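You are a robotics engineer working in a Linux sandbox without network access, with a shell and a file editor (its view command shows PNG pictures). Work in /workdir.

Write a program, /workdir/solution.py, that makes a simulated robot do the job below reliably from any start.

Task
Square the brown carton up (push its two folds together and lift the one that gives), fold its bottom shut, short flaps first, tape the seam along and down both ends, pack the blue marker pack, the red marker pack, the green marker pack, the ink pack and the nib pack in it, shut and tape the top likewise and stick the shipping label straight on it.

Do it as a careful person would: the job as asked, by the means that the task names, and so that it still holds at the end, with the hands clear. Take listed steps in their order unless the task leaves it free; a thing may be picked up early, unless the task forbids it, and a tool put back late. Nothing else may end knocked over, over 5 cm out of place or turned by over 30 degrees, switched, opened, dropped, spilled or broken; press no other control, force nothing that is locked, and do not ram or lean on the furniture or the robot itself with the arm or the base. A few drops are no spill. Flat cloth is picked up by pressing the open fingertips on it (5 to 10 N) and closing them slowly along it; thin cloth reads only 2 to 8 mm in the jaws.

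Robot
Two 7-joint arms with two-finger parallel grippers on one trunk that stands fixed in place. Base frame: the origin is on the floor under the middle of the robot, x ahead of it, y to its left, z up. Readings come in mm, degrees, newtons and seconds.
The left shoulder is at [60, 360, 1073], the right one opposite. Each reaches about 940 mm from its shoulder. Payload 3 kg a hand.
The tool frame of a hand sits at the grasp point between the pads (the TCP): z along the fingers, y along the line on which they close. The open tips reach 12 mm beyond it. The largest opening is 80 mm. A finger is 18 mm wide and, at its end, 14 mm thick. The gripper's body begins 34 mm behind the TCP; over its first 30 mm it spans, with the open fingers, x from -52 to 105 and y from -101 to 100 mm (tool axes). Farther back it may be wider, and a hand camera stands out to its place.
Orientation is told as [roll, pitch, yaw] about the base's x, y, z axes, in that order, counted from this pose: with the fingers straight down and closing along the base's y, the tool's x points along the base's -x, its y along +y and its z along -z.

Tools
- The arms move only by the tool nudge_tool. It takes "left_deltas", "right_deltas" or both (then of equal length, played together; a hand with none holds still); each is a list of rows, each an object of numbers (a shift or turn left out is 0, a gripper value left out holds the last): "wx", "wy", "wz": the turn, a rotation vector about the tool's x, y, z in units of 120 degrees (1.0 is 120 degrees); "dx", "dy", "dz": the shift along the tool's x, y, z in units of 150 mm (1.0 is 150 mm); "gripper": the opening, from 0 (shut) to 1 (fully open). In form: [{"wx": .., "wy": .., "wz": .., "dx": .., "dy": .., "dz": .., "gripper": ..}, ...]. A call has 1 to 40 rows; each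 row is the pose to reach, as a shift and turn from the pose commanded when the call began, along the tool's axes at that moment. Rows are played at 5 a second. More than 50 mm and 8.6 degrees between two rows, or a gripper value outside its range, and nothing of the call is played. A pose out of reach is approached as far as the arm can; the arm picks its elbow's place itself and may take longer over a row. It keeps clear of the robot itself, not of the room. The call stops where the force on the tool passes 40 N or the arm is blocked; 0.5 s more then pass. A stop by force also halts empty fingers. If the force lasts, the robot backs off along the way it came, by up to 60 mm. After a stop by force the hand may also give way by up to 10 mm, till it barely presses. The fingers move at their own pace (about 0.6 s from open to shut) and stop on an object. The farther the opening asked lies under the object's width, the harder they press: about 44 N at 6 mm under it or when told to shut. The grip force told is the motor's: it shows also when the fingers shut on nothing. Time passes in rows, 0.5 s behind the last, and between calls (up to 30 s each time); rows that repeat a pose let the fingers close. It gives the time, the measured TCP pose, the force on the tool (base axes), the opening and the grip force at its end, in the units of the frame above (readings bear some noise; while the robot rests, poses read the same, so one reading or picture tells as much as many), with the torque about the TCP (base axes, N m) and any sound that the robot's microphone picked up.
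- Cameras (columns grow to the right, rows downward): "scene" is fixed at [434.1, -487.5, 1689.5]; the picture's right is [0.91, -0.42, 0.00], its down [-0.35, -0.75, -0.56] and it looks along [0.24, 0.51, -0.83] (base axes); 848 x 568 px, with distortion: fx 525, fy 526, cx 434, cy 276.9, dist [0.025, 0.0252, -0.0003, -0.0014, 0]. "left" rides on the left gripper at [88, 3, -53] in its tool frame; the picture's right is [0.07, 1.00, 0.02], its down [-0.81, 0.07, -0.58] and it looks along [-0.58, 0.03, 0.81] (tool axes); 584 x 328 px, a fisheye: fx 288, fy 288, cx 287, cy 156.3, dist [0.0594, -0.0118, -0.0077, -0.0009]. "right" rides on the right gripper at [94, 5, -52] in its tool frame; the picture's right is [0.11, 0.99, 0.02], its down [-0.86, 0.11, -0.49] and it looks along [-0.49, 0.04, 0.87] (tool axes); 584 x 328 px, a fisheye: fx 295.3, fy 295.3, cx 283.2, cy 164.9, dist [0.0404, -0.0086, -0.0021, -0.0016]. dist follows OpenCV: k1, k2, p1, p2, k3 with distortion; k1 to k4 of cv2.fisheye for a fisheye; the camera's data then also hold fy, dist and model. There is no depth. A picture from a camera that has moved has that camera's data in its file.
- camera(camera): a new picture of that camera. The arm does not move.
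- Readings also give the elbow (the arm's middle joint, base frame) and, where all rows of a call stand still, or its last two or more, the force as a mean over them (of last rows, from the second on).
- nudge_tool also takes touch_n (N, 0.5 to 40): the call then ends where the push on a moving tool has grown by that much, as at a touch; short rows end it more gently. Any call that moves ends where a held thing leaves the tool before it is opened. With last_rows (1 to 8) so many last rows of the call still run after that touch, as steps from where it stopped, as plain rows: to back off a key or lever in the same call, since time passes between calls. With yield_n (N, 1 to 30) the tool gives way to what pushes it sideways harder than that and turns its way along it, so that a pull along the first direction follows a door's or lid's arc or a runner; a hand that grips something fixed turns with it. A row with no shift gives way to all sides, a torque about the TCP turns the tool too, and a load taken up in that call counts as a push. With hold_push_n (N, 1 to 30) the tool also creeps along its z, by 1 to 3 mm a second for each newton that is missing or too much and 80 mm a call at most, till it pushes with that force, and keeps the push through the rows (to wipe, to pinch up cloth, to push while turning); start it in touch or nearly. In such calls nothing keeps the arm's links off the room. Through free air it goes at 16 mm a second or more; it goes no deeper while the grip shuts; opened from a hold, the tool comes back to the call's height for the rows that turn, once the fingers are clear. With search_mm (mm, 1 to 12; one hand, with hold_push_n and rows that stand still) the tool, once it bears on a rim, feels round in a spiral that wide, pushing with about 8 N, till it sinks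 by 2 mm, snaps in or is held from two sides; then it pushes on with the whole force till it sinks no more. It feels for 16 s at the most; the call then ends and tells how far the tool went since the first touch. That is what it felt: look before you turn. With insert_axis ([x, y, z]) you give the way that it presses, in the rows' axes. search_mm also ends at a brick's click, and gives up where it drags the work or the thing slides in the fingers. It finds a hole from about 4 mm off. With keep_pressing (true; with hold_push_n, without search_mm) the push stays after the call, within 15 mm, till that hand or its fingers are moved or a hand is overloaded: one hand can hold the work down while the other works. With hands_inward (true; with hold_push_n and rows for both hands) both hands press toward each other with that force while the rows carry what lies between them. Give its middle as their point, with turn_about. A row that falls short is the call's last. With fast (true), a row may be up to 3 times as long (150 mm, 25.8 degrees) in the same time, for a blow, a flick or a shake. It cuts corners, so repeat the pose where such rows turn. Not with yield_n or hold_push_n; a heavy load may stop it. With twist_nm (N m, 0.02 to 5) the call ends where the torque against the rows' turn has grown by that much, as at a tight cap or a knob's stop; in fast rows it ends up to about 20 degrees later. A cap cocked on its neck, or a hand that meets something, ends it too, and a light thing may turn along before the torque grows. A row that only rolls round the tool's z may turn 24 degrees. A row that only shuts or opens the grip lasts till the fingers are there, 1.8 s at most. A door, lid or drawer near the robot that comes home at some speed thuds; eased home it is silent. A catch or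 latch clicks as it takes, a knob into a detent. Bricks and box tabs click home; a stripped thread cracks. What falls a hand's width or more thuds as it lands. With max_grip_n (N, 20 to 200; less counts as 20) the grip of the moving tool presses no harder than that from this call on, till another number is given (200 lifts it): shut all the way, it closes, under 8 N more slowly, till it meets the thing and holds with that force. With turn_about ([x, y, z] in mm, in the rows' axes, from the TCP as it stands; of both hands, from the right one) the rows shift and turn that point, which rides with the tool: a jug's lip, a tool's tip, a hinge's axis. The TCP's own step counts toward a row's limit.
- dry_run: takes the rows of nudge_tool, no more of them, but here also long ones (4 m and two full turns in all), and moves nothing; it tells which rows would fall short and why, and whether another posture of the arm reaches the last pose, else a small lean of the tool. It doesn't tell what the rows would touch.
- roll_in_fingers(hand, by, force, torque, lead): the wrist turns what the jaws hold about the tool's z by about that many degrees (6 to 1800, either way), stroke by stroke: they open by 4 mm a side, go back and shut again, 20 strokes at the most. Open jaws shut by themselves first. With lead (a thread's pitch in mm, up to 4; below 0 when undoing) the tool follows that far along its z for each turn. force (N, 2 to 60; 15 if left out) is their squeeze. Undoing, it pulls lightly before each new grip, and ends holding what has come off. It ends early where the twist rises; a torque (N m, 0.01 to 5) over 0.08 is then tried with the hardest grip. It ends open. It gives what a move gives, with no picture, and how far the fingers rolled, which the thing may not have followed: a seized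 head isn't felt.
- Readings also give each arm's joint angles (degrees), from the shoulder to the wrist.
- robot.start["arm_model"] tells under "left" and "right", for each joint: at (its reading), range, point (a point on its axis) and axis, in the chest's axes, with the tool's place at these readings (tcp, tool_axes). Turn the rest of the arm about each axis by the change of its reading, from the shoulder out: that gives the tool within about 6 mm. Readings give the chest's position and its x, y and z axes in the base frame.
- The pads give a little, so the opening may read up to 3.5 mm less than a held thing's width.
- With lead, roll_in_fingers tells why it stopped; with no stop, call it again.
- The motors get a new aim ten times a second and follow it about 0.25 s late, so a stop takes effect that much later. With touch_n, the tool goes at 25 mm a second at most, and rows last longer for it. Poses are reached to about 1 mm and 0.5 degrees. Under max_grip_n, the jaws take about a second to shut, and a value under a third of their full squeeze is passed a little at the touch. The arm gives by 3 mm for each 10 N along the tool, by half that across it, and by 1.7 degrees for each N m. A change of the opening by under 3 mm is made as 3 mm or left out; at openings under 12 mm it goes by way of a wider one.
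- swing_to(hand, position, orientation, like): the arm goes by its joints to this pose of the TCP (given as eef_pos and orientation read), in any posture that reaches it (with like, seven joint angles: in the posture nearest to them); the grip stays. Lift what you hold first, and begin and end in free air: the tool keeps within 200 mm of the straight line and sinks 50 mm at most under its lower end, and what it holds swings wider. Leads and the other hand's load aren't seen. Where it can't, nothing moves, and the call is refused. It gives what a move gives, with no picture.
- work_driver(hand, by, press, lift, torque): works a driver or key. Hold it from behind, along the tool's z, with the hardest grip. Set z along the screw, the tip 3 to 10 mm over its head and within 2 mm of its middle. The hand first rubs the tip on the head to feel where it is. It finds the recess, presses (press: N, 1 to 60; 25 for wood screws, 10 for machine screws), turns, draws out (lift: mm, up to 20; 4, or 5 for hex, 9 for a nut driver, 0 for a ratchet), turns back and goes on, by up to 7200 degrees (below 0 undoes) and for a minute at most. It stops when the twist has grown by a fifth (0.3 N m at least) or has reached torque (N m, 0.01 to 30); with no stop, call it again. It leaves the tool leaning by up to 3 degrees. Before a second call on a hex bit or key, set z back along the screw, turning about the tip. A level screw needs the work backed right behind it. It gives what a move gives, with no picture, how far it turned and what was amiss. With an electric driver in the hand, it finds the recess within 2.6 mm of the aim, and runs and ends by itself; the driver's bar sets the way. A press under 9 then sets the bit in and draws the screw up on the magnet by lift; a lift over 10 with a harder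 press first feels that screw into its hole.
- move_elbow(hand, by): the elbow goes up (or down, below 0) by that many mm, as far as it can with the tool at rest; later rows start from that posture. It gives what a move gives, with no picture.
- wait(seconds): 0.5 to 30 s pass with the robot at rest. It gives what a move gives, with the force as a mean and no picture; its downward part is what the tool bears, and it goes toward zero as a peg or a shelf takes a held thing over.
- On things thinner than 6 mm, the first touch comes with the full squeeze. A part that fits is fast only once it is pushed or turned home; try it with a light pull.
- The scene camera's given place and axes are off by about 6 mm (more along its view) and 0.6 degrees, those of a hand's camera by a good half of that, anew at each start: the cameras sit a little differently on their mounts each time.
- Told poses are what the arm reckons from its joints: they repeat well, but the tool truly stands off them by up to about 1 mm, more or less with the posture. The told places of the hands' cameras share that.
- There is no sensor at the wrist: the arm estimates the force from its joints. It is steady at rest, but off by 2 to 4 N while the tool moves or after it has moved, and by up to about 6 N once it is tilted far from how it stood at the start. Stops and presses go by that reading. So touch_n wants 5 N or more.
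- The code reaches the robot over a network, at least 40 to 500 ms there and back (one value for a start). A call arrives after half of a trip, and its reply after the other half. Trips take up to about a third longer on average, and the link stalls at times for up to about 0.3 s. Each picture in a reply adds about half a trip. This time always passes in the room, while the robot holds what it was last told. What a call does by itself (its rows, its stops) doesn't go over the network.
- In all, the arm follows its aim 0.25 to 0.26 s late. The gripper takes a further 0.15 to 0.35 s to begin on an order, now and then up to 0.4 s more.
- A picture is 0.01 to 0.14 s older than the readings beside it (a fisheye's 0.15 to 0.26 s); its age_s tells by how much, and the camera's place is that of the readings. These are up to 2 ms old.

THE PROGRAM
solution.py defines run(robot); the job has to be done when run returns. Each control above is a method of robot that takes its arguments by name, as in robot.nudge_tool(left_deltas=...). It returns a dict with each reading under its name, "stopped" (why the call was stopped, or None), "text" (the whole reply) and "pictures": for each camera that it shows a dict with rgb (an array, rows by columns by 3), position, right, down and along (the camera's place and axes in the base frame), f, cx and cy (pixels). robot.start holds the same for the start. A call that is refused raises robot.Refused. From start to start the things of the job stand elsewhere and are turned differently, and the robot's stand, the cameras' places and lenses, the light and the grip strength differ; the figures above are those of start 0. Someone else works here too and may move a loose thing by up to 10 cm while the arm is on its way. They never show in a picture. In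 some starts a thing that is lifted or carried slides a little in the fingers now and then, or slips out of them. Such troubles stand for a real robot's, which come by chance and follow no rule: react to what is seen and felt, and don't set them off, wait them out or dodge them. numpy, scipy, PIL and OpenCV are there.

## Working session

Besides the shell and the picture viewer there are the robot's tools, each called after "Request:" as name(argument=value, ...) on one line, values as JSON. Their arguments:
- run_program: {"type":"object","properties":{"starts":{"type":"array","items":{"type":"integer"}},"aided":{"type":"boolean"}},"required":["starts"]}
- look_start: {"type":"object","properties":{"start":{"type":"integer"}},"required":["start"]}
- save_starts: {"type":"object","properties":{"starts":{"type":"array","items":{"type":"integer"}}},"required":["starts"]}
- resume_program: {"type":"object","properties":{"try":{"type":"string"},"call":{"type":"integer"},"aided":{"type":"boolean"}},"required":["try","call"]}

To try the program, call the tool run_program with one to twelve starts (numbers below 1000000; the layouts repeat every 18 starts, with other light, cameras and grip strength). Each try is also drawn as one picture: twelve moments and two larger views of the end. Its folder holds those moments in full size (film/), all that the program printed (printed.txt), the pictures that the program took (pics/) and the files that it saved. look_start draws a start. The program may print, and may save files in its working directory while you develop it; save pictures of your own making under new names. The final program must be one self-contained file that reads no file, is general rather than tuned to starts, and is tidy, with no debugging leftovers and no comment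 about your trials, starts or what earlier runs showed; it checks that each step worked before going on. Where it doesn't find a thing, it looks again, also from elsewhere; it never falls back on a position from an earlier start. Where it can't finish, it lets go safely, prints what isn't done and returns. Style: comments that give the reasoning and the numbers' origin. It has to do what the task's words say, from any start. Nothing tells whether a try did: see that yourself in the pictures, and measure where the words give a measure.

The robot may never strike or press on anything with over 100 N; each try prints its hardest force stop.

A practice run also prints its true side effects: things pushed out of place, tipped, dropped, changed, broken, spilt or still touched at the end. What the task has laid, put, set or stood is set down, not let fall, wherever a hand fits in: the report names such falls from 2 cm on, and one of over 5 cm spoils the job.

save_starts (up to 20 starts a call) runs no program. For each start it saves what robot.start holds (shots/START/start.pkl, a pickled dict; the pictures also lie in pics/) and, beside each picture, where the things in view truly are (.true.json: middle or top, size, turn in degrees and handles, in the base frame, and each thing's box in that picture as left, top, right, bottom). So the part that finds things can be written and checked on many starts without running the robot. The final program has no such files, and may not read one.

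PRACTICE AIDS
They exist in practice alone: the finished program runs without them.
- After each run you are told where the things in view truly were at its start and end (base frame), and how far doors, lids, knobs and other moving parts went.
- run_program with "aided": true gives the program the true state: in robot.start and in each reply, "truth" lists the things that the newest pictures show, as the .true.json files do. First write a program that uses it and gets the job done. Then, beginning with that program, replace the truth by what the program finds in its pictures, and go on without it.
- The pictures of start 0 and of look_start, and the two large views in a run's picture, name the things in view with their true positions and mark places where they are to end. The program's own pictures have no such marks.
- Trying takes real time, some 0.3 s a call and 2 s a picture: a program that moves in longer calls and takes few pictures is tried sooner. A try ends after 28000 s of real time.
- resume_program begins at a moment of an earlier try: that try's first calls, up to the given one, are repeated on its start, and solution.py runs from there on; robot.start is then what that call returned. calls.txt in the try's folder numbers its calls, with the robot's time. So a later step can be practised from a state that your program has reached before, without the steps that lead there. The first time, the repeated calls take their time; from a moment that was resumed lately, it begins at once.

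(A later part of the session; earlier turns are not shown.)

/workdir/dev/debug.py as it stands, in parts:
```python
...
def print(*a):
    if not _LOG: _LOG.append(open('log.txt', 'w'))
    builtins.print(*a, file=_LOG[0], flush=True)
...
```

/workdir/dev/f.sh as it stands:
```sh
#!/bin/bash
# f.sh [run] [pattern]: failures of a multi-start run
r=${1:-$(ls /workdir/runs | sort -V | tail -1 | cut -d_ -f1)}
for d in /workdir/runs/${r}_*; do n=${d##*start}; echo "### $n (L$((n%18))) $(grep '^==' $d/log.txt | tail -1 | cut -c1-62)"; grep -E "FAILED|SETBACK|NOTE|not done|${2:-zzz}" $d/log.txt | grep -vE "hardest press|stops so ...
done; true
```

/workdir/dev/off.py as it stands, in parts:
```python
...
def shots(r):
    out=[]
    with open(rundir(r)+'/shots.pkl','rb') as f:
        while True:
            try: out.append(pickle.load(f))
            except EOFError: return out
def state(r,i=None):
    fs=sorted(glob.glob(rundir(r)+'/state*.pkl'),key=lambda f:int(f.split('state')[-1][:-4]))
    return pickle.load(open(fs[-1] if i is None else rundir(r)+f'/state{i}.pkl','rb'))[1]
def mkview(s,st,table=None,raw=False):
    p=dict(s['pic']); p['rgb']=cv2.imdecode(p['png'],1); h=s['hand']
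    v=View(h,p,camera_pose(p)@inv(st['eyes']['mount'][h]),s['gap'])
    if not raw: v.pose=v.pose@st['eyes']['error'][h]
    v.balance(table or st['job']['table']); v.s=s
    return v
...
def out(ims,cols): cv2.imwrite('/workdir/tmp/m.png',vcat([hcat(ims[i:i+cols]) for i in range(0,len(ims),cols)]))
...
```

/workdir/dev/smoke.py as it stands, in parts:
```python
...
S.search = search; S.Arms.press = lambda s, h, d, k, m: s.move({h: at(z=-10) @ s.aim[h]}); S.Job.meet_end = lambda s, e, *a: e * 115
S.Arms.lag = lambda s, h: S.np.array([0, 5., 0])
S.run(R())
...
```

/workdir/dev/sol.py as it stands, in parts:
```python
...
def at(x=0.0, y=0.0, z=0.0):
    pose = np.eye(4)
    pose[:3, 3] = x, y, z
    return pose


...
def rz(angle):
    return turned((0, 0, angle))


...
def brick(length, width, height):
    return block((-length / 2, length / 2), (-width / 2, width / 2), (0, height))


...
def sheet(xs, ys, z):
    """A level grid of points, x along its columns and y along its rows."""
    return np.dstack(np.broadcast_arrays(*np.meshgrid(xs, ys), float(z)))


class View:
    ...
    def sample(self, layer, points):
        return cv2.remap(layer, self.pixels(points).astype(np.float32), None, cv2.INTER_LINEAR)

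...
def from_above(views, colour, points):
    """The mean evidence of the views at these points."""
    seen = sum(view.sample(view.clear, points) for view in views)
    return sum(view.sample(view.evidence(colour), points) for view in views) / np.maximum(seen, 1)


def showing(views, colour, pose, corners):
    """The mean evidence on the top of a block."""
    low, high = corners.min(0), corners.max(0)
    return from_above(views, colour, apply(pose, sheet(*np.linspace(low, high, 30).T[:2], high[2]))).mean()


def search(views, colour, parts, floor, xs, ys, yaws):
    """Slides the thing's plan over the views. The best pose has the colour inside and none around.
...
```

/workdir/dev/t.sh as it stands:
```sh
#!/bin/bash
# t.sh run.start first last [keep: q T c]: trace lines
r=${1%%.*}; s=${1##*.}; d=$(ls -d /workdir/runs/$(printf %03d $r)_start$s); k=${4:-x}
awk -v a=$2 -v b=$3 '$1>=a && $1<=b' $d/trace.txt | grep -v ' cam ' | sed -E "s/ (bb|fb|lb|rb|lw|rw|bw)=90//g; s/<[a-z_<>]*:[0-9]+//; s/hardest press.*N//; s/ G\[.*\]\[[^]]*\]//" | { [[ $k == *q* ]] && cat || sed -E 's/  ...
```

Request:
run_program(starts=[144,145,146,147,149,151,152,153,154,157,158], aided=true)

```text
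start 144: the program ran to its end; ended at 1428 s after 666 calls; force stops 0; side effects: none; picture: runs/090_start144/film.png
truly, at the start (base frame, mm): brown carton middle [667.0, 127.0, 743.0], turned -62.0 degrees; marker pack middle [638.0, 406.0, 752.0], turned -70.0 degrees; brown carton inside top [628.0, 106.0, 820.0], turned -62.0 degrees; marker pack middle [548.0, 363.0, 752.0], turned -93.0 degrees; marker pack middle [722.0, 404.0, 752.0], turned -70.0 degrees; ink pack middle [799.0, 436.0, 761.0], turned -86.0 degrees; nib pack middle [852.0, 363.0, 761.0], turned -100.0 degrees; shipping label middle [788.0, -369.0, 817.0], turned -114.0 degrees; brown carton back bottom flap middle [660.0, -47.0, 752.0], turned to 0.0 degrees (shut 90.0, open 0.0); brown carton back wall middle [738.0, -5.0, 752.0], turned to 178.0 degrees (shut 90.0, open 0.0); brown carton front bottom flap middle [589.0, 85.0, 743.0], turned to 0.0 degrees (shut 90.0, open 0.0); brown carton left bottom flap middle [576.0, 118.0, 750.0], turned to 0.0 degrees (shut 90.0, open 0.0); brown carton left wall middle [651.0, 158.0, 750.0], turned to 2.0 degrees (shut 90.0, open 0.0); red tape gun middle [733.0, -206.0, 770.0], turned -11.0 degrees; brown carton back top flap middle [816.0, 37.0, 752.0], turned to 0.0 degrees (shut 90.0, open 0.0); brown carton front top flap middle [745.0, 169.0, 743.0], turned to 0.0 degrees (shut 90.0, open 0.0)
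truly, at the end (base frame, mm): brown carton middle [649.0, -51.0, 794.0], turned 165.0 degrees; shipping label middle [658.0, -9.0, 846.0], turned -106.0 degrees
truly, parts that move: brown carton back bottom flap turns from 90 (shut) to 0 (open) degrees: 0 at the start, -2.2 to 90.3 on the way, 90 at the end; brown carton back wall turns from 90 (shut) to 0 (open) degrees: 178 at the start, 45 to 178 on the way, 90.1 at the end; brown carton front bottom flap turns from 90 (shut) to 0 (open) degrees: 0 at the start, -1.7 to 90.2 on the way, 90 at the end; brown carton left bottom flap turns from 90 (shut) to 0 (open) degrees: 0 at the start, 0 to 107.9 on the way, 89.7 at the end; brown carton left wall turns from 90 (shut) to 0 (open) degrees: 2 at the start, 2 to 135 on the way, 89.9 at the end; brown carton back top flap turns from 90 (shut) to 0 (open) degrees: 0 at the start, -102.6 to 90.3 on the way, 90.2 at the end; brown carton front top flap turns from 90 (shut) to 0 (open) degrees: 0 at the start, -101.9 to 90.3 on the way, 90.2 at the end; brown carton left top flap turns from 90 (shut) to 0 (open) degrees: 0 at the start, -5.7 to 102.7 on the way, 89.9 at the end

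start 145: the program ran to its end; ended at 965 s after 479 calls; force stops 0; side effects: marker pack was let fall 3 cm into its place; picture: runs/090_start145/film.png
truly, at the start (base frame, mm): brown carton middle [686.0, 24.0, 740.0], turned -105.0 degrees; marker pack middle [773.0, 241.0, 749.0], turned -73.0 degrees; brown carton inside top [643.0, 36.0, 816.0], turned -105.0 degrees; marker pack middle [596.0, 239.0, 749.0], turned -88.0 degrees; marker pack middle [694.0, 231.0, 749.0], turned -78.0 degrees; ink pack middle [849.0, 294.0, 757.0], turned -80.0 degrees; nib pack middle [858.0, 188.0, 757.0], turned -76.0 degrees; shipping label middle [806.0, -481.0, 813.0], turned -89.0 degrees; brown carton back wall middle [646.0, -121.0, 749.0], turned to 178.0 degrees (shut 90.0, open 0.0); brown carton right wall middle [637.0, -155.0, 742.0], turned to 2.0 degrees (shut 90.0, open 0.0); brown carton back top flap middle [732.0, -144.0, 749.0], turned to 0.0 degrees (shut 90.0, open 0.0); brown carton right top flap middle [719.0, -177.0, 742.0], turned to -0.0 degrees (shut 90.0, open 0.0); brown carton back bottom flap middle [560.0, -97.0, 749.0], turned to 0.0 degrees (shut 90.0, open 0.0); brown carton right bottom flap middle [555.0, -132.0, 742.0], turned to -0.0 degrees (shut 90.0, open 0.0); red tape gun middle [746.0, -336.0, 767.0], turned 27.0 degrees; brown carton front top flap middle [771.0, 0.0, 740.0], turned to 0.0 degrees (shut 90.0, open 0.0)
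truly, at the end (base frame, mm): brown carton middle [588.0, -111.0, 790.0], turned 90.0 degrees; marker pack middle [686.0, -106.0, 756.0], turned -101.0 degrees; brown carton inside top [665.0, -110.0, 746.0], turned 90.0 degrees; marker pack middle [596.0, 239.0, 749.0], turned -88.0 degrees; marker pack middle [694.0, 231.0, 749.0], turned -78.0 degrees; ink pack middle [849.0, 294.0, 757.0], turned -80.0 degrees; nib pack middle [858.0, 188.0, 757.0], turned -76.0 degrees; shipping label middle [806.0, -481.0, 813.0], turned -89.0 degrees; brown carton left top flap middle [666.0, -222.0, 875.0], turned to -0.1 degrees (shut 90.0, open 0.0); brown carton front top flap middle [558.0, -111.0, 864.0], turned to -52.4 degrees (shut 90.0, open 0.0); brown carton left wall middle [666.0, -222.0, 790.0], turned to 89.9 degrees (shut 90.0, open 0.0)
truly, parts that move: brown carton back wall turns from 90 (shut) to 0 (open) degrees: 178 at the start, 45 to 178 on the way, 90.1 at the end; brown carton right wall turns from 90 (shut) to 0 (open) degrees: 2 at the start, 2 to 135 on the way, 89.9 at the end; brown carton back top flap turns from 90 (shut) to 0 (open) degrees: 0 at the start, -105 to 1.6 on the way, -54.5 at the end; brown carton right top flap turns from 90 (shut) to 0 (open) degrees: -0 at the start, -0 to 0.4 on the way, 0.4 at the end; brown carton back bottom flap turns from 90 (shut) to 0 (open) degrees: 0 at the start, -2.4 to 90.3 on the way, 90.1 at the end; brown carton right bottom flap turns from 90 (shut) to 0 (open) degrees: -0 at the start, -0 to 109 on the way, 89.8 at the end; brown carton front top flap turns from 90 (shut) to 0 (open) degrees: 0 at the start, -101.5 to 1 on the way, -52.4 at the end; brown carton left bottom flap turns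 from 90 (shut) to 0 (open) degrees: 0 at the start, 0 to 107.6 on the way, 89.8 at the end

start 146: the program ran to its end; ended at 1278 s after 648 calls; force stops 0; side effects: none; picture: runs/090_start146/film.png
truly, at the start (base frame, mm): brown carton middle [675.0, 171.0, 733.0], turned -99.0 degrees; marker pack middle [580.0, 375.0, 742.0], turned -95.0 degrees; brown carton inside top [631.0, 177.0, 810.0], turned -99.0 degrees; marker pack middle [666.0, 399.0, 742.0], turned -91.0 degrees; marker pack middle [743.0, 391.0, 742.0], turned -98.0 degrees; ink pack middle [826.0, 455.0, 751.0], turned -98.0 degrees; nib pack middle [887.0, 314.0, 751.0], turned -62.0 degrees; shipping label middle [828.0, -337.0, 807.0], turned -87.0 degrees; brown carton back wall middle [652.0, 22.0, 742.0], turned to 178.0 degrees (shut 90.0, open 0.0); brown carton back bottom flap middle [564.0, 36.0, 742.0], turned to 0.0 degrees (shut 90.0, open 0.0); brown carton right bottom flap middle [563.0, 1.0, 736.0], turned to -0.0 degrees (shut 90.0, open 0.0); brown carton back top flap middle [740.0, 9.0, 742.0], turned to 0.0 degrees (shut 90.0, open 0.0); brown carton front bottom flap middle [587.0, 184.0, 733.0], turned to 0.0 degrees (shut 90.0, open 0.0); brown carton left wall middle [681.0, 205.0, 740.0], turned to 2.0 degrees (shut 90.0, open 0.0); brown carton front top flap middle [763.0, 157.0, 733.0], turned to 0.0 degrees (shut 90.0, open 0.0); brown carton left bottom flap middle [597.0, 218.0, 740.0], turned to 0.0 degrees (shut 90.0, open 0.0)
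truly, at the end (base frame, mm): brown carton middle [660.0, -72.0, 784.0], turned 165.0 degrees; shipping label middle [670.0, -31.0, 836.0], turned -106.0 degrees
truly, parts that move: brown carton back wall turns from 90 (shut) to 0 (open) degrees: 178 at the start, 45 to 178 on the way, 90.1 at the end; brown carton back bottom flap turns from 90 (shut) to 0 (open) degrees: 0 at the start, -2.3 to 90.3 on the way, 90 at the end; brown carton right bottom flap turns from 90 (shut) to 0 (open) degrees: -0 at the start, -0 to 107.3 on the way, 89.7 at the end; brown carton back top flap turns from 90 (shut) to 0 (open) degrees: 0 at the start, -104 to 90.3 on the way, 90.2 at the end; brown carton front bottom flap turns from 90 (shut) to 0 (open) degrees: 0 at the start, -1.5 to 90.2 on the way, 90 at the end; brown carton left wall turns from 90 (shut) to 0 (open) degrees: 2 at the start, 2 to 135 on the way, 89.9 at the end; brown carton front top flap turns from 90 (shut) to 0 (open) degrees: 0 at the start, -101.8 to 90.3 on the way, 90.2 at the end; brown carton left bottom flap turns from 90 (shut) to 0 (open) degrees: 0 at the start, 0 to 108.1 on the way, 89.7 at the end

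start 147: the program ran to its end; ended at 1306 s after 650 calls; force stops 0; side effects: none; picture: runs/090_start147/film.png
truly, at the start (base frame, mm): brown carton middle [716.0, 184.0, 734.0], turned -79.0 degrees; marker pack middle [692.0, 416.0, 743.0], turned 86.0 degrees; brown carton inside top [672.0, 175.0, 811.0], turned -79.0 degrees; marker pack middle [795.0, 394.0, 743.0], turned 87.0 degrees; marker pack middle [594.0, 438.0, 743.0], turned -84.0 degrees; ink pack middle [865.0, 401.0, 751.0], turned 88.0 degrees; nib pack middle [723.0, 552.0, 751.0], turned 121.0 degrees; shipping label middle [790.0, -374.0, 807.0], turned -77.0 degrees; brown carton back bottom flap middle [659.0, 19.0, 743.0], turned to 0.0 degrees (shut 90.0, open 0.0); brown carton back wall middle [746.0, 37.0, 743.0], turned to 178.0 degrees (shut 90.0, open 0.0); brown carton front bottom flap middle [629.0, 166.0, 734.0], turned to 0.0 degrees (shut 90.0, open 0.0); brown carton left bottom flap middle [626.0, 201.0, 740.0], turned to 0.0 degrees (shut 90.0, open 0.0); red tape gun middle [787.0, -216.0, 761.0], turned 36.0 degrees; brown carton back top flap middle [833.0, 55.0, 743.0], turned to 0.0 degrees (shut 90.0, open 0.0); brown carton left wall middle [709.0, 218.0, 740.0], turned to 2.0 degrees (shut 90.0, open 0.0)
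truly, at the end (base frame, mm): brown carton middle [656.0, -21.0, 785.0], turned 165.0 degrees; shipping label middle [671.0, 20.0, 837.0], turned -106.0 degrees; brown carton right top flap middle [605.0, 73.0, 831.0], turned to 89.9 degrees (shut 90.0, open 0.0); brown carton right wall middle [568.0, 83.0, 785.0], turned to 89.8 degrees (shut 90.0, open 0.0)
truly, parts that move: brown carton back bottom flap turns from 90 (shut) to 0 (open) degrees: 0 at the start, -2.3 to 90.1 on the way, 90 at the end; brown carton back wall turns from 90 (shut) to 0 (open) degrees: 178 at the start, 45 to 178 on the way, 90.2 at the end; brown carton front bottom flap turns from 90 (shut) to 0 (open) degrees: 0 at the start, -1.3 to 90 on the way, 90 at the end; brown carton left bottom flap turns from 90 (shut) to 0 (open) degrees: 0 at the start, 0 to 108.6 on the way, 89.7 at the end; brown carton back top flap turns from 90 (shut) to 0 (open) degrees: 0 at the start, -105.2 to 90.3 on the way, 90.2 at the end; brown carton left wall turns from 90 (shut) to 0 (open) degrees: 2 at the start, 2 to 135 on the way, 89.8 at the end; brown carton left top flap turns from 90 (shut) to 0 (open) degrees: 0 at the start, -5.7 to 102.7 on the way, 89.9 at the end; brown carton front top flap turns from 90 (shut) to 0 (open) degrees: 0 at the start, -101.5 to 90.3 on the way, 90.2 at the end

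start 149: the program ran to its end; ended at 1320 s after 695 calls; force stops 1, the hardest at 40 N; side effects: none; picture: runs/090_start149/film.png
truly, at the start (base frame, mm): brown carton middle [690.0, 107.0, 749.0], turned -98.0 degrees; marker pack middle [828.0, 333.0, 757.0], turned -93.0 degrees; brown carton inside top [645.0, 113.0, 825.0], turned -98.0 degrees; marker pack middle [618.0, 335.0, 757.0], turned -88.0 degrees; marker pack middle [745.0, 371.0, 757.0], turned -100.0 degrees; ink pack middle [923.0, 249.0, 766.0], turned -83.0 degrees; nib pack middle [921.0, 399.0, 766.0], turned -67.0 degrees; shipping label middle [695.0, -436.0, 822.0], turned -65.0 degrees; brown carton back bottom flap middle [581.0, -29.0, 758.0], turned to 0.0 degrees (shut 90.0, open 0.0); brown carton left bottom flap middle [611.0, 154.0, 755.0], turned to 0.0 degrees (shut 90.0, open 0.0); brown carton back wall middle [668.0, -41.0, 758.0], turned to 178.0 degrees (shut 90.0, open 0.0); brown carton front bottom flap middle [602.0, 120.0, 749.0], turned to 0.0 degrees (shut 90.0, open 0.0); brown carton left wall middle [695.0, 142.0, 755.0], turned to 2.0 degrees (shut 90.0, open 0.0)
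truly, at the end (base frame, mm): brown carton middle [660.0, -52.0, 799.0], turned 164.0 degrees; shipping label middle [670.0, -11.0, 852.0], turned -106.0 degrees; label feeder middle [718.0, -425.0, 784.0], turned -65.0 degrees
truly, parts that move: brown carton back bottom flap turns from 90 (shut) to 0 (open) degrees: 0 at the start, -2.3 to 90.3 on the way, 90 at the end; brown carton left bottom flap turns from 90 (shut) to 0 (open) degrees: 0 at the start, 0 to 108.3 on the way, 89.7 at the end; brown carton back wall turns from 90 (shut) to 0 (open) degrees: 178 at the start, 45 to 178 on the way, 90.1 at the end; brown carton front bottom flap turns from 90 (shut) to 0 (open) degrees: 0 at the start, -0.9 to 90.3 on the way, 90 at the end; brown carton left wall turns from 90 (shut) to 0 (open) degrees: 2 at the start, 2 to 135 on the way, 89.9 at the end; brown carton back top flap turns from 90 (shut) to 0 (open) degrees: 0 at the start, -103.3 to 90.3 on the way, 90.2 at the end; brown carton left top flap turns from 90 (shut) to 0 (open) degrees: 0 at the start, -5.7 to 102.4 on the way, 89.9 at the end; brown carton front top flap turns from 90 (shut) to 0 (open) degrees: 0 at the start, -101.4 to 90.3 on the way, 90.2 at the end

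start 151: the program ran to its end; ended at 1471 s after 689 calls; force stops 0; side effects: none; picture: runs/090_start151/film.png
truly, at the start (base frame, mm): brown carton middle [632.0, 143.0, 746.0], turned -90.0 degrees; marker pack middle [700.0, 346.0, 754.0], turned -96.0 degrees; brown carton inside top [588.0, 143.0, 823.0], turned -90.0 degrees; marker pack middle [783.0, 331.0, 754.0], turned 99.0 degrees; marker pack middle [598.0, 386.0, 754.0], turned 112.0 degrees; ink pack middle [895.0, 289.0, 763.0], turned -88.0 degrees; nib pack middle [840.0, 429.0, 763.0], turned -94.0 degrees; shipping label middle [726.0, -420.0, 819.0], turned -119.0 degrees; brown carton back bottom flap middle [544.0, -7.0, 755.0], turned to 0.0 degrees (shut 90.0, open 0.0); brown carton back wall middle [633.0, -7.0, 755.0], turned to 178.0 degrees (shut 90.0, open 0.0); brown carton front bottom flap middle [544.0, 143.0, 746.0], turned to 0.0 degrees (shut 90.0, open 0.0); brown carton left bottom flap middle [547.0, 178.0, 752.0], turned to 0.0 degrees (shut 90.0, open 0.0); brown carton back top flap middle [722.0, -7.0, 755.0], turned to 0.0 degrees (shut 90.0, open 0.0); brown carton left wall middle [632.0, 178.0, 752.0], turned to 2.0 degrees (shut 90.0, open 0.0); brown carton front top flap middle [721.0, 143.0, 746.0], turned to 0.0 degrees (shut 90.0, open 0.0); brown carton left top flap middle [717.0, 178.0, 752.0], turned to 0.0 degrees (shut 90.0, open 0.0)
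truly, at the end (base frame, mm): brown carton middle [661.0, -41.0, 797.0], turned 164.0 degrees; shipping label middle [672.0, 1.0, 849.0], turned -106.0 degrees; label feeder middle [748.0, -433.0, 782.0], turned -119.0 degrees
truly, parts that move: brown carton back bottom flap turns from 90 (shut) to 0 (open) degrees: 0 at the start, -2.2 to 90.3 on the way, 90 at the end; brown carton back wall turns from 90 (shut) to 0 (open) degrees: 178 at the start, 45 to 178 on the way, 90.2 at the end; brown carton front bottom flap turns from 90 (shut) to 0 (open) degrees: 0 at the start, -0.6 to 90.3 on the way, 90 at the end; brown carton left bottom flap turns from 90 (shut) to 0 (open) degrees: 0 at the start, 0 to 108.6 on the way, 89.7 at the end; brown carton back top flap turns from 90 (shut) to 0 (open) degrees: 0 at the start, -104 to 90.3 on the way, 90.2 at the end; brown carton left wall turns from 90 (shut) to 0 (open) degrees: 2 at the start, 2 to 135 on the way, 89.8 at the end; brown carton front top flap turns from 90 (shut) to 0 (open) degrees: 0 at the start, -100.5 to 90.3 on the way, 90.2 at the end; brown carton left top flap turns from 90 (shut) to 0 (open) degrees: 0 at the start, -5.7 to 101 on the way, 89.9 at the end

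start 152: the program ran to its end; ended at 1334 s after 687 calls; force stops 0; side effects: none; picture: runs/090_start152/film.png
truly, at the start (base frame, mm): marker pack middle [567.0, 441.0, 750.0], turned -90.0 degrees; brown carton inside top [685.0, 209.0, 817.0], turned -95.0 degrees; marker pack middle [650.0, 442.0, 750.0], turned -94.0 degrees; marker pack middle [728.0, 462.0, 750.0], turned -95.0 degrees; ink pack middle [863.0, 495.0, 758.0], turned -85.0 degrees; nib pack middle [883.0, 367.0, 758.0], turned -44.0 degrees; shipping label middle [858.0, -283.0, 814.0], turned -84.0 degrees; brown carton right bottom flap middle [628.0, 28.0, 743.0], turned to -0.0 degrees (shut 90.0, open 0.0); brown carton back bottom flap middle [627.0, 64.0, 750.0], turned to 0.0 degrees (shut 90.0, open 0.0); brown carton right wall middle [713.0, 20.0, 743.0], turned to 2.0 degrees (shut 90.0, open 0.0); brown carton back wall middle [716.0, 56.0, 750.0], turned to 178.0 degrees (shut 90.0, open 0.0); red tape gun middle [772.0, -169.0, 768.0], turned 19.0 degrees; brown carton front bottom flap middle [641.0, 213.0, 740.0], turned to 0.0 degrees (shut 90.0, open 0.0); brown carton right top flap middle [797.0, 13.0, 743.0], turned to -0.0 degrees (shut 90.0, open 0.0); brown carton left bottom flap middle [648.0, 247.0, 747.0], turned to 0.0 degrees (shut 90.0, open 0.0); brown carton back top flap middle [804.0, 48.0, 750.0], turned to 0.0 degrees (shut 90.0, open 0.0)
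truly, at the end (base frame, mm): brown carton middle [669.0, -22.0, 791.0], turned 165.0 degrees; shipping label middle [679.0, 21.0, 844.0], turned -106.0 degrees; brown carton right top flap middle [618.0, 72.0, 838.0], turned to 89.9 degrees (shut 90.0, open 0.0); brown carton right wall middle [581.0, 82.0, 791.0], turned to 89.9 degrees (shut 90.0, open 0.0)
truly, parts that move: brown carton right bottom flap turns from 90 (shut) to 0 (open) degrees: -0 at the start, -0 to 107.1 on the way, 89.7 at the end; brown carton back bottom flap turns from 90 (shut) to 0 (open) degrees: 0 at the start, -2.2 to 90.3 on the way, 90 at the end; brown carton right wall turns from 90 (shut) to 0 (open) degrees: 2 at the start, 2 to 135 on the way, 89.9 at the end; brown carton back wall turns from 90 (shut) to 0 (open) degrees: 178 at the start, 45 to 178 on the way, 90.1 at the end; brown carton front bottom flap turns from 90 (shut) to 0 (open) degrees: 0 at the start, -1.6 to 90.3 on the way, 90 at the end; brown carton right top flap turns from 90 (shut) to 0 (open) degrees: -0 at the start, -0 to 103.6 on the way, 89.9 at the end; brown carton left bottom flap turns from 90 (shut) to 0 (open) degrees: 0 at the start, 0 to 107.8 on the way, 89.7 at the end; brown carton back top flap turns from 90 (shut) to 0 (open) degrees: 0 at the start, -103.3 to 90.3 on the way, 90.2 at the end

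start 153: the program ran to its end; ended at 1565 s after 664 calls; force stops 0; side effects: marker pack was let fall 3 cm into its place; picture: runs/090_start153/film.png
truly, at the start (base frame, mm): marker pack middle [784.0, 337.0, 761.0], turned 95.0 degrees; brown carton inside top [696.0, 96.0, 828.0], turned -98.0 degrees; marker pack middle [607.0, 333.0, 761.0], turned 88.0 degrees; marker pack middle [701.0, 336.0, 761.0], turned -83.0 degrees; ink pack middle [881.0, 258.0, 770.0], turned -89.0 degrees; nib pack middle [921.0, 356.0, 770.0], turned -112.0 degrees; shipping label middle [777.0, -445.0, 825.0], turned -103.0 degrees; brown carton left bottom flap middle [660.0, 136.0, 758.0], turned to 0.0 degrees (shut 90.0, open 0.0); brown carton front bottom flap middle [652.0, 102.0, 752.0], turned to 0.0 degrees (shut 90.0, open 0.0); brown carton back bottom flap middle [632.0, -46.0, 761.0], turned to 0.0 degrees (shut 90.0, open 0.0); brown carton right bottom flap middle [631.0, -82.0, 754.0], turned to -0.0 degrees (shut 90.0, open 0.0); brown carton left wall middle [745.0, 125.0, 758.0], turned to 2.0 degrees (shut 90.0, open 0.0); brown carton back wall middle [720.0, -58.0, 761.0], turned to 178.0 degrees (shut 90.0, open 0.0); brown carton right wall middle [715.0, -93.0, 754.0], turned to 2.0 degrees (shut 90.0, open 0.0)
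truly, at the end (base frame, mm): brown carton middle [650.0, -110.0, 802.0], turned 165.0 degrees; shipping label middle [661.0, -69.0, 855.0], turned -106.0 degrees
truly, parts that move: brown carton left bottom flap turns from 90 (shut) to 0 (open) degrees: 0 at the start, 0 to 108.5 on the way, 89.7 at the end; brown carton front bottom flap turns from 90 (shut) to 0 (open) degrees: 0 at the start, -1.7 to 90.3 on the way, 90 at the end; brown carton back bottom flap turns from 90 (shut) to 0 (open) degrees: 0 at the start, -2.2 to 90.3 on the way, 90 at the end; brown carton right bottom flap turns from 90 (shut) to 0 (open) degrees: -0 at the start, -0 to 107.6 on the way, 89.7 at the end; brown carton left wall turns from 90 (shut) to 0 (open) degrees: 2 at the start, 2 to 135 on the way, 89.9 at the end; brown carton back wall turns from 90 (shut) to 0 (open) degrees: 178 at the start, 45 to 178 on the way, 90.1 at the end; brown carton right wall turns from 90 (shut) to 0 (open) degrees: 2 at the start, 2 to 135 on the way, 89.9 at the end; brown carton right top flap turns from 90 (shut) to 0 (open) degrees: -0 at the start, -0 to 102.7 on the way, 89.9 at the end

start 154: the program ran to its end; ended at 1468 s after 711 calls; force stops 0; side effects: none; picture: runs/090_start154/film.png
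truly, at the start (base frame, mm): brown carton middle [673.0, 153.0, 732.0], turned -84.0 degrees; marker pack middle [665.0, 398.0, 742.0], turned -103.0 degrees; brown carton inside top [628.0, 149.0, 809.0], turned -84.0 degrees; marker pack middle [765.0, 377.0, 742.0], turned -108.0 degrees; marker pack middle [846.0, 228.0, 742.0], turned -100.0 degrees; ink pack middle [938.0, 300.0, 752.0], turned -54.0 degrees; nib pack middle [903.0, 444.0, 752.0], turned -56.0 degrees; shipping label middle [754.0, -399.0, 806.0], turned -61.0 degrees; brown carton back bottom flap middle [599.0, -5.0, 741.0], turned to 0.0 degrees (shut 90.0, open 0.0); brown carton back wall middle [688.0, 4.0, 741.0], turned to 178.0 degrees (shut 90.0, open 0.0); brown carton front bottom flap middle [584.0, 144.0, 732.0], turned to 0.0 degrees (shut 90.0, open 0.0); brown carton left bottom flap middle [585.0, 180.0, 739.0], turned to 0.0 degrees (shut 90.0, open 0.0); brown carton left wall middle [669.0, 188.0, 739.0], turned to 2.0 degrees (shut 90.0, open 0.0); brown carton back top flap middle [776.0, 13.0, 741.0], turned to 0.0 degrees (shut 90.0, open 0.0); brown carton front top flap middle [761.0, 162.0, 732.0], turned to 0.0 degrees (shut 90.0, open 0.0); red tape gun middle [782.0, -206.0, 759.0], turned 2.0 degrees
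truly, at the end (base frame, mm): brown carton middle [680.0, -52.0, 783.0], turned 165.0 degrees; shipping label middle [689.0, -11.0, 835.0], turned -106.0 degrees
truly, parts that move: brown carton back bottom flap turns from 90 (shut) to 0 (open) degrees: 0 at the start, -2.5 to 90.3 on the way, 90 at the end; brown carton back wall turns from 90 (shut) to 0 (open) degrees: 178 at the start, 45 to 178 on the way, 90.1 at the end; brown carton front bottom flap turns from 90 (shut) to 0 (open) degrees: 0 at the start, -0.9 to 90.3 on the way, 90 at the end; brown carton left bottom flap turns from 90 (shut) to 0 (open) degrees: 0 at the start, 0 to 107.7 on the way, 89.7 at the end; brown carton left wall turns from 90 (shut) to 0 (open) degrees: 2 at the start, 2 to 135 on the way, 89.9 at the end; brown carton back top flap turns from 90 (shut) to 0 (open) degrees: 0 at the start, -103.4 to 90.3 on the way, 90.2 at the end; brown carton front top flap turns from 90 (shut) to 0 (open) degrees: 0 at the start, -101.1 to 90.2 on the way, 90.1 at the end; brown carton left top flap turns from 90 (shut) to 0 (open) degrees: 0 at the start, -5.8 to 102.2 on the way, 89.9 at the end

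start 157: the program ran to its end; ended at 262 s after 165 calls; force stops 0; side effects: none; picture: runs/090_start157/film.png
truly, at the start (base frame, mm): brown carton middle [665.0, 104.0, 733.0], turned -71.0 degrees; marker pack middle [777.0, 362.0, 742.0], turned 91.0 degrees; brown carton inside top [623.0, 90.0, 810.0], turned -71.0 degrees; marker pack middle [700.0, 340.0, 742.0], turned -83.0 degrees; marker pack middle [622.0, 376.0, 742.0], turned 94.0 degrees; ink pack middle [941.0, 374.0, 750.0], turned -127.0 degrees; nib pack middle [845.0, 386.0, 750.0], turned -80.0 degrees; shipping label middle [762.0, -413.0, 807.0], turned -93.0 degrees; brown carton front bottom flap middle [581.0, 76.0, 733.0], turned to 0.0 degrees (shut 90.0, open 0.0); brown carton back bottom flap middle [629.0, -66.0, 742.0], turned to 0.0 degrees (shut 90.0, open 0.0); brown carton left bottom flap middle [573.0, 110.0, 740.0], turned to 0.0 degrees (shut 90.0, open 0.0); brown carton left wall middle [653.0, 138.0, 740.0], turned to 2.0 degrees (shut 90.0, open 0.0); brown carton right bottom flap middle [644.0, -98.0, 736.0], turned to -0.0 degrees (shut 90.0, open 0.0); brown carton left top flap middle [734.0, 165.0, 740.0], turned to 0.0 degrees (shut 90.0, open 0.0); brown carton back wall middle [713.0, -38.0, 742.0], turned to 178.0 degrees (shut 90.0, open 0.0); brown carton front top flap middle [749.0, 133.0, 733.0], turned to 0.0 degrees (shut 90.0, open 0.0)
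truly, at the end (base frame, mm): brown carton middle [665.0, 104.0, 733.0], turned -71.0 degrees; marker pack middle [777.0, 362.0, 742.0], turned 91.0 degrees; brown carton inside top [623.0, 90.0, 810.0], turned -71.0 degrees; marker pack middle [700.0, 340.0, 742.0], turned -83.0 degrees; marker pack middle [622.0, 376.0, 742.0], turned 94.0 degrees; ink pack middle [941.0, 374.0, 750.0], turned -127.0 degrees; nib pack middle [845.0, 386.0, 750.0], turned -80.0 degrees; shipping label middle [762.0, -413.0, 807.0], turned -93.0 degrees
truly, parts that move: brown carton front bottom flap turns from 90 (shut) to 0 (open) degrees: 0 at the start, 0 to 0 on the way, 0 at the end; brown carton back bottom flap turns from 90 (shut) to 0 (open) degrees: 0 at the start, 0 to 0 on the way, 0 at the end; brown carton left bottom flap turns from 90 (shut) to 0 (open) degrees: 0 at the start, 0 to 0 on the way, 0 at the end; brown carton left wall turns from 90 (shut) to 0 (open) degrees: 2 at the start, 2 to 2 on the way, 2 at the end; brown carton right bottom flap turns from 90 (shut) to 0 (open) degrees: -0 at the start, -0 to -0 on the way, -0 at the end; brown carton left top flap turns from 90 (shut) to 0 (open) degrees: 0 at the start, 0 to 0 on the way, 0 at the end; brown carton back wall turns from 90 (shut) to 0 (open) degrees: 178 at the start, 178 to 178 on the way, 178 at the end; brown carton front top flap turns from 90 (shut) to 0 (open) degrees: 0 at the start, 0 to 0 on the way, 0 at the end

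start 158: the program ran to its end; ended at 1505 s after 684 calls; force stops 2, the hardest at 40 N; side effects: marker pack was let fall 3 cm into its place; picture: runs/090_start158/film.png
truly, at the start (base frame, mm): brown carton middle [678.0, 77.0, 734.0], turned -78.0 degrees; marker pack middle [602.0, 330.0, 742.0], turned -88.0 degrees; brown carton inside top [634.0, 68.0, 810.0], turned -78.0 degrees; marker pack middle [686.0, 343.0, 742.0], turned -101.0 degrees; marker pack middle [770.0, 336.0, 742.0], turned -88.0 degrees; ink pack middle [886.0, 407.0, 751.0], turned -91.0 degrees; nib pack middle [883.0, 297.0, 751.0], turned -86.0 degrees; shipping label middle [789.0, -407.0, 807.0], turned -91.0 degrees; brown carton back bottom flap middle [622.0, -88.0, 743.0], turned to 0.0 degrees (shut 90.0, open 0.0); brown carton front bottom flap middle [591.0, 59.0, 734.0], turned to 0.0 degrees (shut 90.0, open 0.0); brown carton left bottom flap middle [587.0, 94.0, 740.0], turned to 0.0 degrees (shut 90.0, open 0.0); brown carton back wall middle [709.0, -69.0, 743.0], turned to 178.0 degrees (shut 90.0, open 0.0); brown carton left wall middle [670.0, 112.0, 740.0], turned to 2.0 degrees (shut 90.0, open 0.0); red tape gun middle [715.0, -269.0, 761.0], turned 10.0 degrees; brown carton back top flap middle [796.0, -51.0, 743.0], turned to 0.0 degrees (shut 90.0, open 0.0); brown carton front top flap middle [765.0, 96.0, 734.0], turned to 0.0 degrees (shut 90.0, open 0.0)
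truly, at the end (base frame, mm): brown carton middle [651.0, -101.0, 784.0], turned 165.0 degrees; shipping label middle [660.0, -59.0, 837.0], turned -106.0 degrees
truly, parts that move: brown carton back bottom flap turns from 90 (shut) to 0 (open) degrees: 0 at the start, -2.2 to 90.3 on the way, 90 at the end; brown carton front bottom flap turns from 90 (shut) to 0 (open) degrees: 0 at the start, -0.6 to 90.3 on the way, 90 at the end; brown carton left bottom flap turns from 90 (shut) to 0 (open) degrees: 0 at the start, 0 to 108.1 on the way, 89.7 at the end; brown carton back wall turns from 90 (shut) to 0 (open) degrees: 178 at the start, 45 to 178 on the way, 90.1 at the end; brown carton left wall turns from 90 (shut) to 0 (open) degrees: 2 at the start, 2 to 135 on the way, 89.9 at the end; brown carton back top flap turns from 90 (shut) to 0 (open) degrees: 0 at the start, -104 to 90.3 on the way, 90.2 at the end; brown carton front top flap turns from 90 (shut) to 0 (open) degrees: 0 at the start, -101.3 to 90.3 on the way, 90.2 at the end; brown carton left top flap turns from 90 (shut) to 0 (open) degrees: 0 at the start, -5.7 to 102.2 on the way, 89.9 at the end
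```

```bash
cd /workdir/dev; N=5 ./f.sh 090; cat smoke.py | head -30
```

```text
### 144 (L0) == end call=666 t=1427 real=1348 lab[-3,-33,104,0,0,104,105] c
### 145 (L1) == end call=479 t=964 real=798 lab[371,140,75,-89,0,74,76] c=[
  NOTE 313 ['travel:793', 'stow:1446'] left hand out of reach: row 4 (row 4: the arm is stretched; short by 22.0 mm and 0.0 degrees)
SETBACK 10 313 the arm stopped (out of reach)
  NOTE 314 ['back_off:768', 'attempt:760'] stopped in row 17 (left hand): the force on the tool changed by as much as was asked; the commanded pose now lies on the row's 
SETBACK 10 354 the blue marker pack is not to be seen
SETBACK 10 393 the blue marker pack is not to be seen
### 146 (L2) == end call=648 t=1278 real=1227 lab[-2,-34,104,0,0,104,105] c
  NOTE 142 ['take_gun:1206', 'tape_seam:1290'] stopped in row 7 (right hand): the held thing left the tool
SETBACK 6 142 the arm stopped (stopped in row 7 (right hand): the held thing left the tool)
### 147 (L3) == end call=650 t=1306 real=1262 lab[-2,-34,104,-1,0,104,104] 
### 149 (L5) == end call=694 t=1320 real=1265 lab[-2,-36,105,-1,0,104,105] 
  NOTE 66 ['square_up:948', 'attempt:754'] stopped in row 2 (left hand): the force on the tool passed its limit at 40 N (the readings are from after the stop); the comman
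SETBACK 1 66 the arm stopped (stopped in row 2 (left hand): the force on the tool passed its limit at 40 N (the readings are from after the stop))
### 151 (L7) == end call=688 t=1471 real=1340 lab[-1,-35,104,0,0,104,104] c
SETBACK 0 25 the nib pack is not to be seen
### 152 (L8) == end call=687 t=1334 real=1273 lab[-2,-33,105,-1,0,104,105] 
  NOTE 286 ['travel:783', 'stow:1446'] stopped in row 6 (left hand): the held thing left the tool
SETBACK 10 286 the arm stopped (stopped in row 6 (left hand): the held thing left the tool)
### 153 (L9) == end call=664 t=1565 real=1400 lab[-2,-34,104,0,0,104,104] c
### 154 (L10) == end call=710 t=1468 real=1361 lab[-1,-35,104,0,0,104,105] c
  NOTE 337 ['pick:1399', 'shift_pack:1419'] stopped in row 6 (left hand): the force on the tool changed by as much as was asked; the commanded pose now lies on the row's 
SETBACK 12 337 the arm stopped (stopped in row 6 (left hand): the force on the tool changed by as much as was asked; the commanded pose now lies on the row's line, as far
  NOTE 555 ['take_gun:1206', 'tape_seam:1290'] stopped in row 6 (right hand): the held thing left the tool
SETBACK 18 555 the arm stopped (stopped in row 6 (right hand): the held thing left the tool)
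### 157 (L13) == end call=165 t=262 real=219 lab[-76,-446,75,-22,0,74,75] c=
SETBACK 0 25 the nib pack is not to be seen
SETBACK 0 58 the nib pack is not to be seen
SETBACK 0 91 the nib pack is not to be seen
SETBACK 0 124 the nib pack is not to be seen
SETBACK 0 157 the nib pack is not to be seen
### 158 (L14) == end call=684 t=1505 real=1357 lab[-2,-34,105,0,0,104,105] c
  NOTE 383 ['pick:1400', 'shift_pack:1419'] stopped in row 4 (left hand): the force on the tool passed its limit at 40 N (the readings are from after the stop); the comma
SETBACK 13 383 the arm stopped (stopped in row 4 (left hand): the force on the tool passed its limit at 40 N (the readings are from after the stop))
  NOTE 384 ['back_off:768', 'attempt:760'] stopped in row 2 (left hand): the force on the tool passed its limit at 40 N (the readings are from after the stop); the comman
"""runs solution.py against a mock robot (perfect poses, stubbed vision) to catch coding errors"""
import sys, os, pickle, glob, numpy as np
os.makedirs('/tmp/smoke', exist_ok=True); os.chdir('/tmp/smoke'); sys.path.insert(0, '/workdir')
import solution as S
from solution import at, rz, inv, place, turned, DOWN, Rotation
J = pickle.load(open('/workdir/runs/075_start93/state1.pkl', 'rb'))[1]['job']
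class R:
    class Refused(Exception): pass
    start = pickle.load(open('/workdir/shots/3/start.pkl', 'rb'))
    def __init__(s): s.r = dict(s.start); s.r['text'] = 'heard: rip, snap'; s.r['stopped'] = None; s.p = {h: at(*s.start[h + '_eef_pos']) @ DOWN for h in S.SIDE}; s.n = 0
    def put(s, h, P):
        s.p[h] = P; s.r[h + '_eef_pos'] = list(place(P)); s.r[h + '_orientation'] = list(Rotation.from_matrix((P @ DOWN)[:3, :3]).as_euler('xyz', degrees=True))
    def nudge_tool(s, **k):
        f = sys._getframe(); names = []
        while f: names.append(f.f_code.co_name); w = f.f_locals['self'].size(f.f_locals['name'])[1] if names[-1] == 'pick' else locals().get('w', 0); f = f.f_back
        for h in S.SIDE:
            if h + '_deltas' in k:
                d = k[h + '_deltas'][-1]; s.put(h, s.p[h] @ at(d['dx'] * 150, d['dy'] * 150, d['dz'] * 150) @ turned([d[c] * 120 for c in ('wx', 'wy', 'wz')]))
                for d in k[h + '_deltas']:
                    if 'gripper' in d:
                        held = w or (3.2 if 'pinch' in names else 22 if 'grip_gun' in names else 0)
                        s.r[h + '_finger_gap'] = max(80 * d['gripper'], held); s.r[h + '_grip_force'] = 40 * (d['gripper'] == 0)
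        return dict(s.r)
    def swing_to(s, hand, position, orientation, like):
        P = at(*position); P[:3, :3] = Rotation.from_euler('xyz', orientation, degrees=True).as_matrix(); s.put(hand, P @ DOWN); s.r[hand + '_joint angles'] = like; return dict(s.r)
    def camera(s, camera): return dict(s.r)
S.fit = lambda v, c, shape, g, sp: (shape(*g), (g, 0.9))[1]; S.MATCH = 0
S.mount_errors = lambda *a: {h: at() for h in S.SIDE}; S.near_edge = lambda *a: J['edge']; S.bare_places = lambda *a: 0; S.showing = lambda *a: -1
def search(*a):
    n = sys._getframe(1).f_locals['name']; job = sys._getframe(1).f_locals['self']; f = sys._getframe(2)
```

```bash
cd /workdir/dev && sed -i 's/np.array(\[0, 5., 0\])/np.array([0, 0, 5.])/' smoke.py; grep -n "lag" smoke.py; cat off.py; ./t.sh 90.145 311 317 q | cut -c1-220; ./t.sh 90.149 60 68 | cut -c1-140; grep -A12 "^== 1 " ../runs/090_start149/log.txt | cut -c1-120 | head -14
```

```text
34:S.Arms.lag = lambda s, h: S.np.array([0, 0, 5.])
"""offline helpers: views of a run"""
import sys; sys.path.insert(0,'/workdir/dev')
from sol import *
import pickle, glob, json, time
from tools import hcat, vcat
np.set_printoptions(precision=1, suppress=True, linewidth=200)
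def rundir(r):
    r, _, sn = str(r).partition('.'); return glob.glob(f'/workdir/runs/{int(r):03d}_start{sn or chr(42)}')[0]
def shots(r):
    out=[]
    with open(rundir(r)+'/shots.pkl','rb') as f:
        while True:
            try: out.append(pickle.load(f))
            except EOFError: return out
def state(r,i=None):
    fs=sorted(glob.glob(rundir(r)+'/state*.pkl'),key=lambda f:int(f.split('state')[-1][:-4]))
    return pickle.load(open(fs[-1] if i is None else rundir(r)+f'/state{i}.pkl','rb'))[1]
def mkview(s,st,table=None,raw=False):
    p=dict(s['pic']); p['rgb']=cv2.imdecode(p['png'],1); h=s['hand']
    v=View(h,p,camera_pose(p)@inv(st['eyes']['mount'][h]),s['gap'])
    if not raw: v.pose=v.pose@st['eyes']['error'][h]
    v.balance(table or st['job']['table']); v.s=s
    return v
def show(v,parts=(),col=(0,255,255),s=1):
    im=np.clip(v.rgb[...,::-1]*70,0,255).astype(np.uint8); im=cv2.resize(im,None,fx=s,fy=s,interpolation=cv2.INTER_CUBIC if s>1 else cv2.INTER_AREA)
    for p in parts:
        q=apply(inv(v.pose),p); h=cv2.convexHull((q[:,:2]/q[:,2:]).astype(np.float32),returnPoints=False)[:,0]
        P=np.vstack([np.linspace(p[a],p[b],12) for a,b in zip(h,np.roll(h,-1))])
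        cv2.polylines(im,[np.round(((v.pixels(P)+.5)*s-.5)*16).astype(np.int32)],True,col,1,cv2.LINE_AA,4)
    return im
def ev(v,c,s=1): return cv2.resize(cv2.cvtColor(((v.evidence(c)+1)*127).astype(np.uint8),cv2.COLOR_GRAY2BGR),None,fx=s,fy=s,interpolation=cv2.INTER_AREA)
def out(ims,cols): cv2.imwrite('/workdir/tmp/m.png',vcat([hcat(ims[i:i+cols]) for i in range(0,len(ims),cols)]))
class FakeRobot:
    start=pickle.load(open('/workdir/shots/6/start.pkl','rb'))
311 travel:783 L[752,343,294] e[-0.3,-0.1,-0.0] F[2,2,-3] g49.0 q[17,34,-15,76,-11,79,-66]
312 travel:789 L[655,-132,292] swing e[-0.3,-0.3,-0.3] F[0,3,-4] t2.2 q[28,51,24,50,-19,82,-54]
313 travel:793 L[685,-158,206] e[-8.6,6.6,18.6] F[-1,2,-3] g49.0 q[35,70,20,24,-19,87,-58]!!  left hand out of reach, approached as far as the arm can: row 4 (row 4: the arm is stretched; short by 22.0 mm and 0.0 degrees
314 back_off:768 L[677,-151,0] e[0.9,-1.0,77.8] F[0,2,0] g49.0 q[32,74,21,40,-22,68,-55]!! stopped in row 17 (left hand): the force on the tool changed by as much as was asked; the commanded pose now lies on the row's li
315 let_go:805 L[678,-152,78] e[-0.5,-0.0,0.0] F[0,1,1] g57.0 q[31,73,21,41,-22,68,-55]
316 let_go:806 L[677,-152,128] e[-1.1,1.3,-2.0] F[-1,4,-3] g57.0 q[31,68,21,43,-21,71,-55]
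317 travel:783 L[661,-140,253] e[1.4,1.4,-2.0] F[-2,2,-2] g57.0 q[28,54,23,50,-19,78,-55]
60 travel:789 R[684,-103,193] swing e[0.3,-0.4,-0.3] F[0,2,0] t2.4
61 travel:793 L[708,254,184] e[0.2,0.3,-0.2] F[-1,-1,3] g80.0 R[684,-103,193] e[0.0,-0.4,-0.1] F[-1,2,-1] g80.0
64 square_up:943 L[708,254,44] e[0.3,-0.4,-0.3] F[-3,0,2] g0.0 R[684,-103,53] e[-0.1,0.2,-0.5] F[0,0,1] g80.0
65 square_up:944 L[708,254,14] e[-0.0,-0.1,0.1] F[-2,0,2] g0.0 R[684,-103,23] e[-0.2,0.1,-0.3] F[1,1,-1] g80.0
66 square_up:948 L[708,254,11] e[0.2,0.4,2.2] F[-3,-1,2] g10.1!! stopped in row 2 (left hand): the force on the tool passed its limit at 40 
67 let_go:805 L[708,254,14] e[-0.1,0.0,0.0] F[-3,-1,2] g18.1
68 let_go:806 L[708,260,63] e[0.5,0.1,-0.3] F[-1,-1,2] g18.1
== 1 squaring the carton up call=25 t=33 real=39 c=[690,107,749],-98,0 lw=2
  flat carton: [679,33,-8] m0.98 square_up err [-0.8,0.5,-0.1,-0.0]
  flat carton: [680,31,-8] m0.99 confirm err [0.7,-1.7,-0.1,0.1]
  flat carton: [695,47,-6] m0.98 square_up err [0.3,0.1,-0.1,0.3]
  flat carton: [697,45,-5] m0.99 confirm err [2.1,-1.3,-0.1,0.6]
  flat carton: [694,51,-4] m0.98 square_up err [-0.5,0.4,-0.1,0.3]
  flat carton: [696,50,-3] m0.99 confirm err [1.5,0.2,-0.1,0.6]
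  NOTE 66 ['square_up:948', 'attempt:754'] stopped in row 2 (left hand): the force on the tool passed its limit at 40 N 
SETBACK 1 66 the arm stopped (stopped in row 2 (left hand): the force on the tool passed its limit at 40 N (the readings
squaring the carton up: the arm stopped (stopped in row 2 (left hand): the force on the tool passed its limit at 40 N (t
== 1 squaring the carton up call=76 t=119 real=111 c=[700,125,749],-94,0
  flat carton: [694,50,-4] m0.98 square_up err [-0.3,0.3,-0.1,0.4]
  flat carton: [696,49,-3] m0.99 confirm err [1.2,-1.4,-0.1,0.5]
  flat carton: [696,58,-4] m0.98 square_up err [-0.3,0.5,-0.1,0.1]
```

```bash
cd /workdir/dev && cat > x1.py <<'E'
from off import *
st=state('90.157'); S=[s for s in shots('90.157')][:10]
st['job']['table']=731
V=[mkview(s,st) for s in S]
T=[x for s in S for x in s['truth'] if x['name']=='nib pack'][0]; print(T['centre'],T['size'],T['yaw'])
for k in (1.0,0.95,0.91):
    c=brick(76,43,41)*k
    print(k,search(V,'white',[c[1::2]],731,(430,1080),(-90,700),range(0,180,10)))
P=from_above(V,'white',sheet(np.arange(600,1100,1.5),np.arange(100,600,1.5),731+41))
im=cv2.cvtColor(((P+1)*127).astype(np.uint8),cv2.COLOR_GRAY2BGR)
rgb=sum(v.sample(v.rgb*v.clear[...,None],sheet(np.arange(600,1100,1.5),np.arange(100,600,1.5),731+41)) for v in V)/np.maximum(sum(v.sample(v.clear,sheet(np.arange(600,1100,1.5),np.arange(100,600,1.5),731+41)) for v in V),1)[...,None]
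out([im,np.clip(rgb[...,::-1]*70,0,255).astype(np.uint8)],2)
for v in V: print(v.hand, round(showing([v],'white',at(*T['centre'][:2],731)@rz(T['yaw']),brick(70,39,37)),2),end=' ')
E
python3 x1.py
```

```text
[845.0, 386.0, 750.0] [69.0, 39.0, 37.0] -80.0
1.0 (1.1860886812210083, np.int64(847), np.int64(378), 100)
0.95 (1.2769116163253784, np.int64(847), np.int64(378), 100)
0.91 (1.3570797443389893, np.int64(850), np.int64(381), 100)
left 0.6 right 0.0 left 0.52 right 0.0 left 0.64 right 0.0 left 0.59 right 0.51 left 0.52 right 1.0 
```

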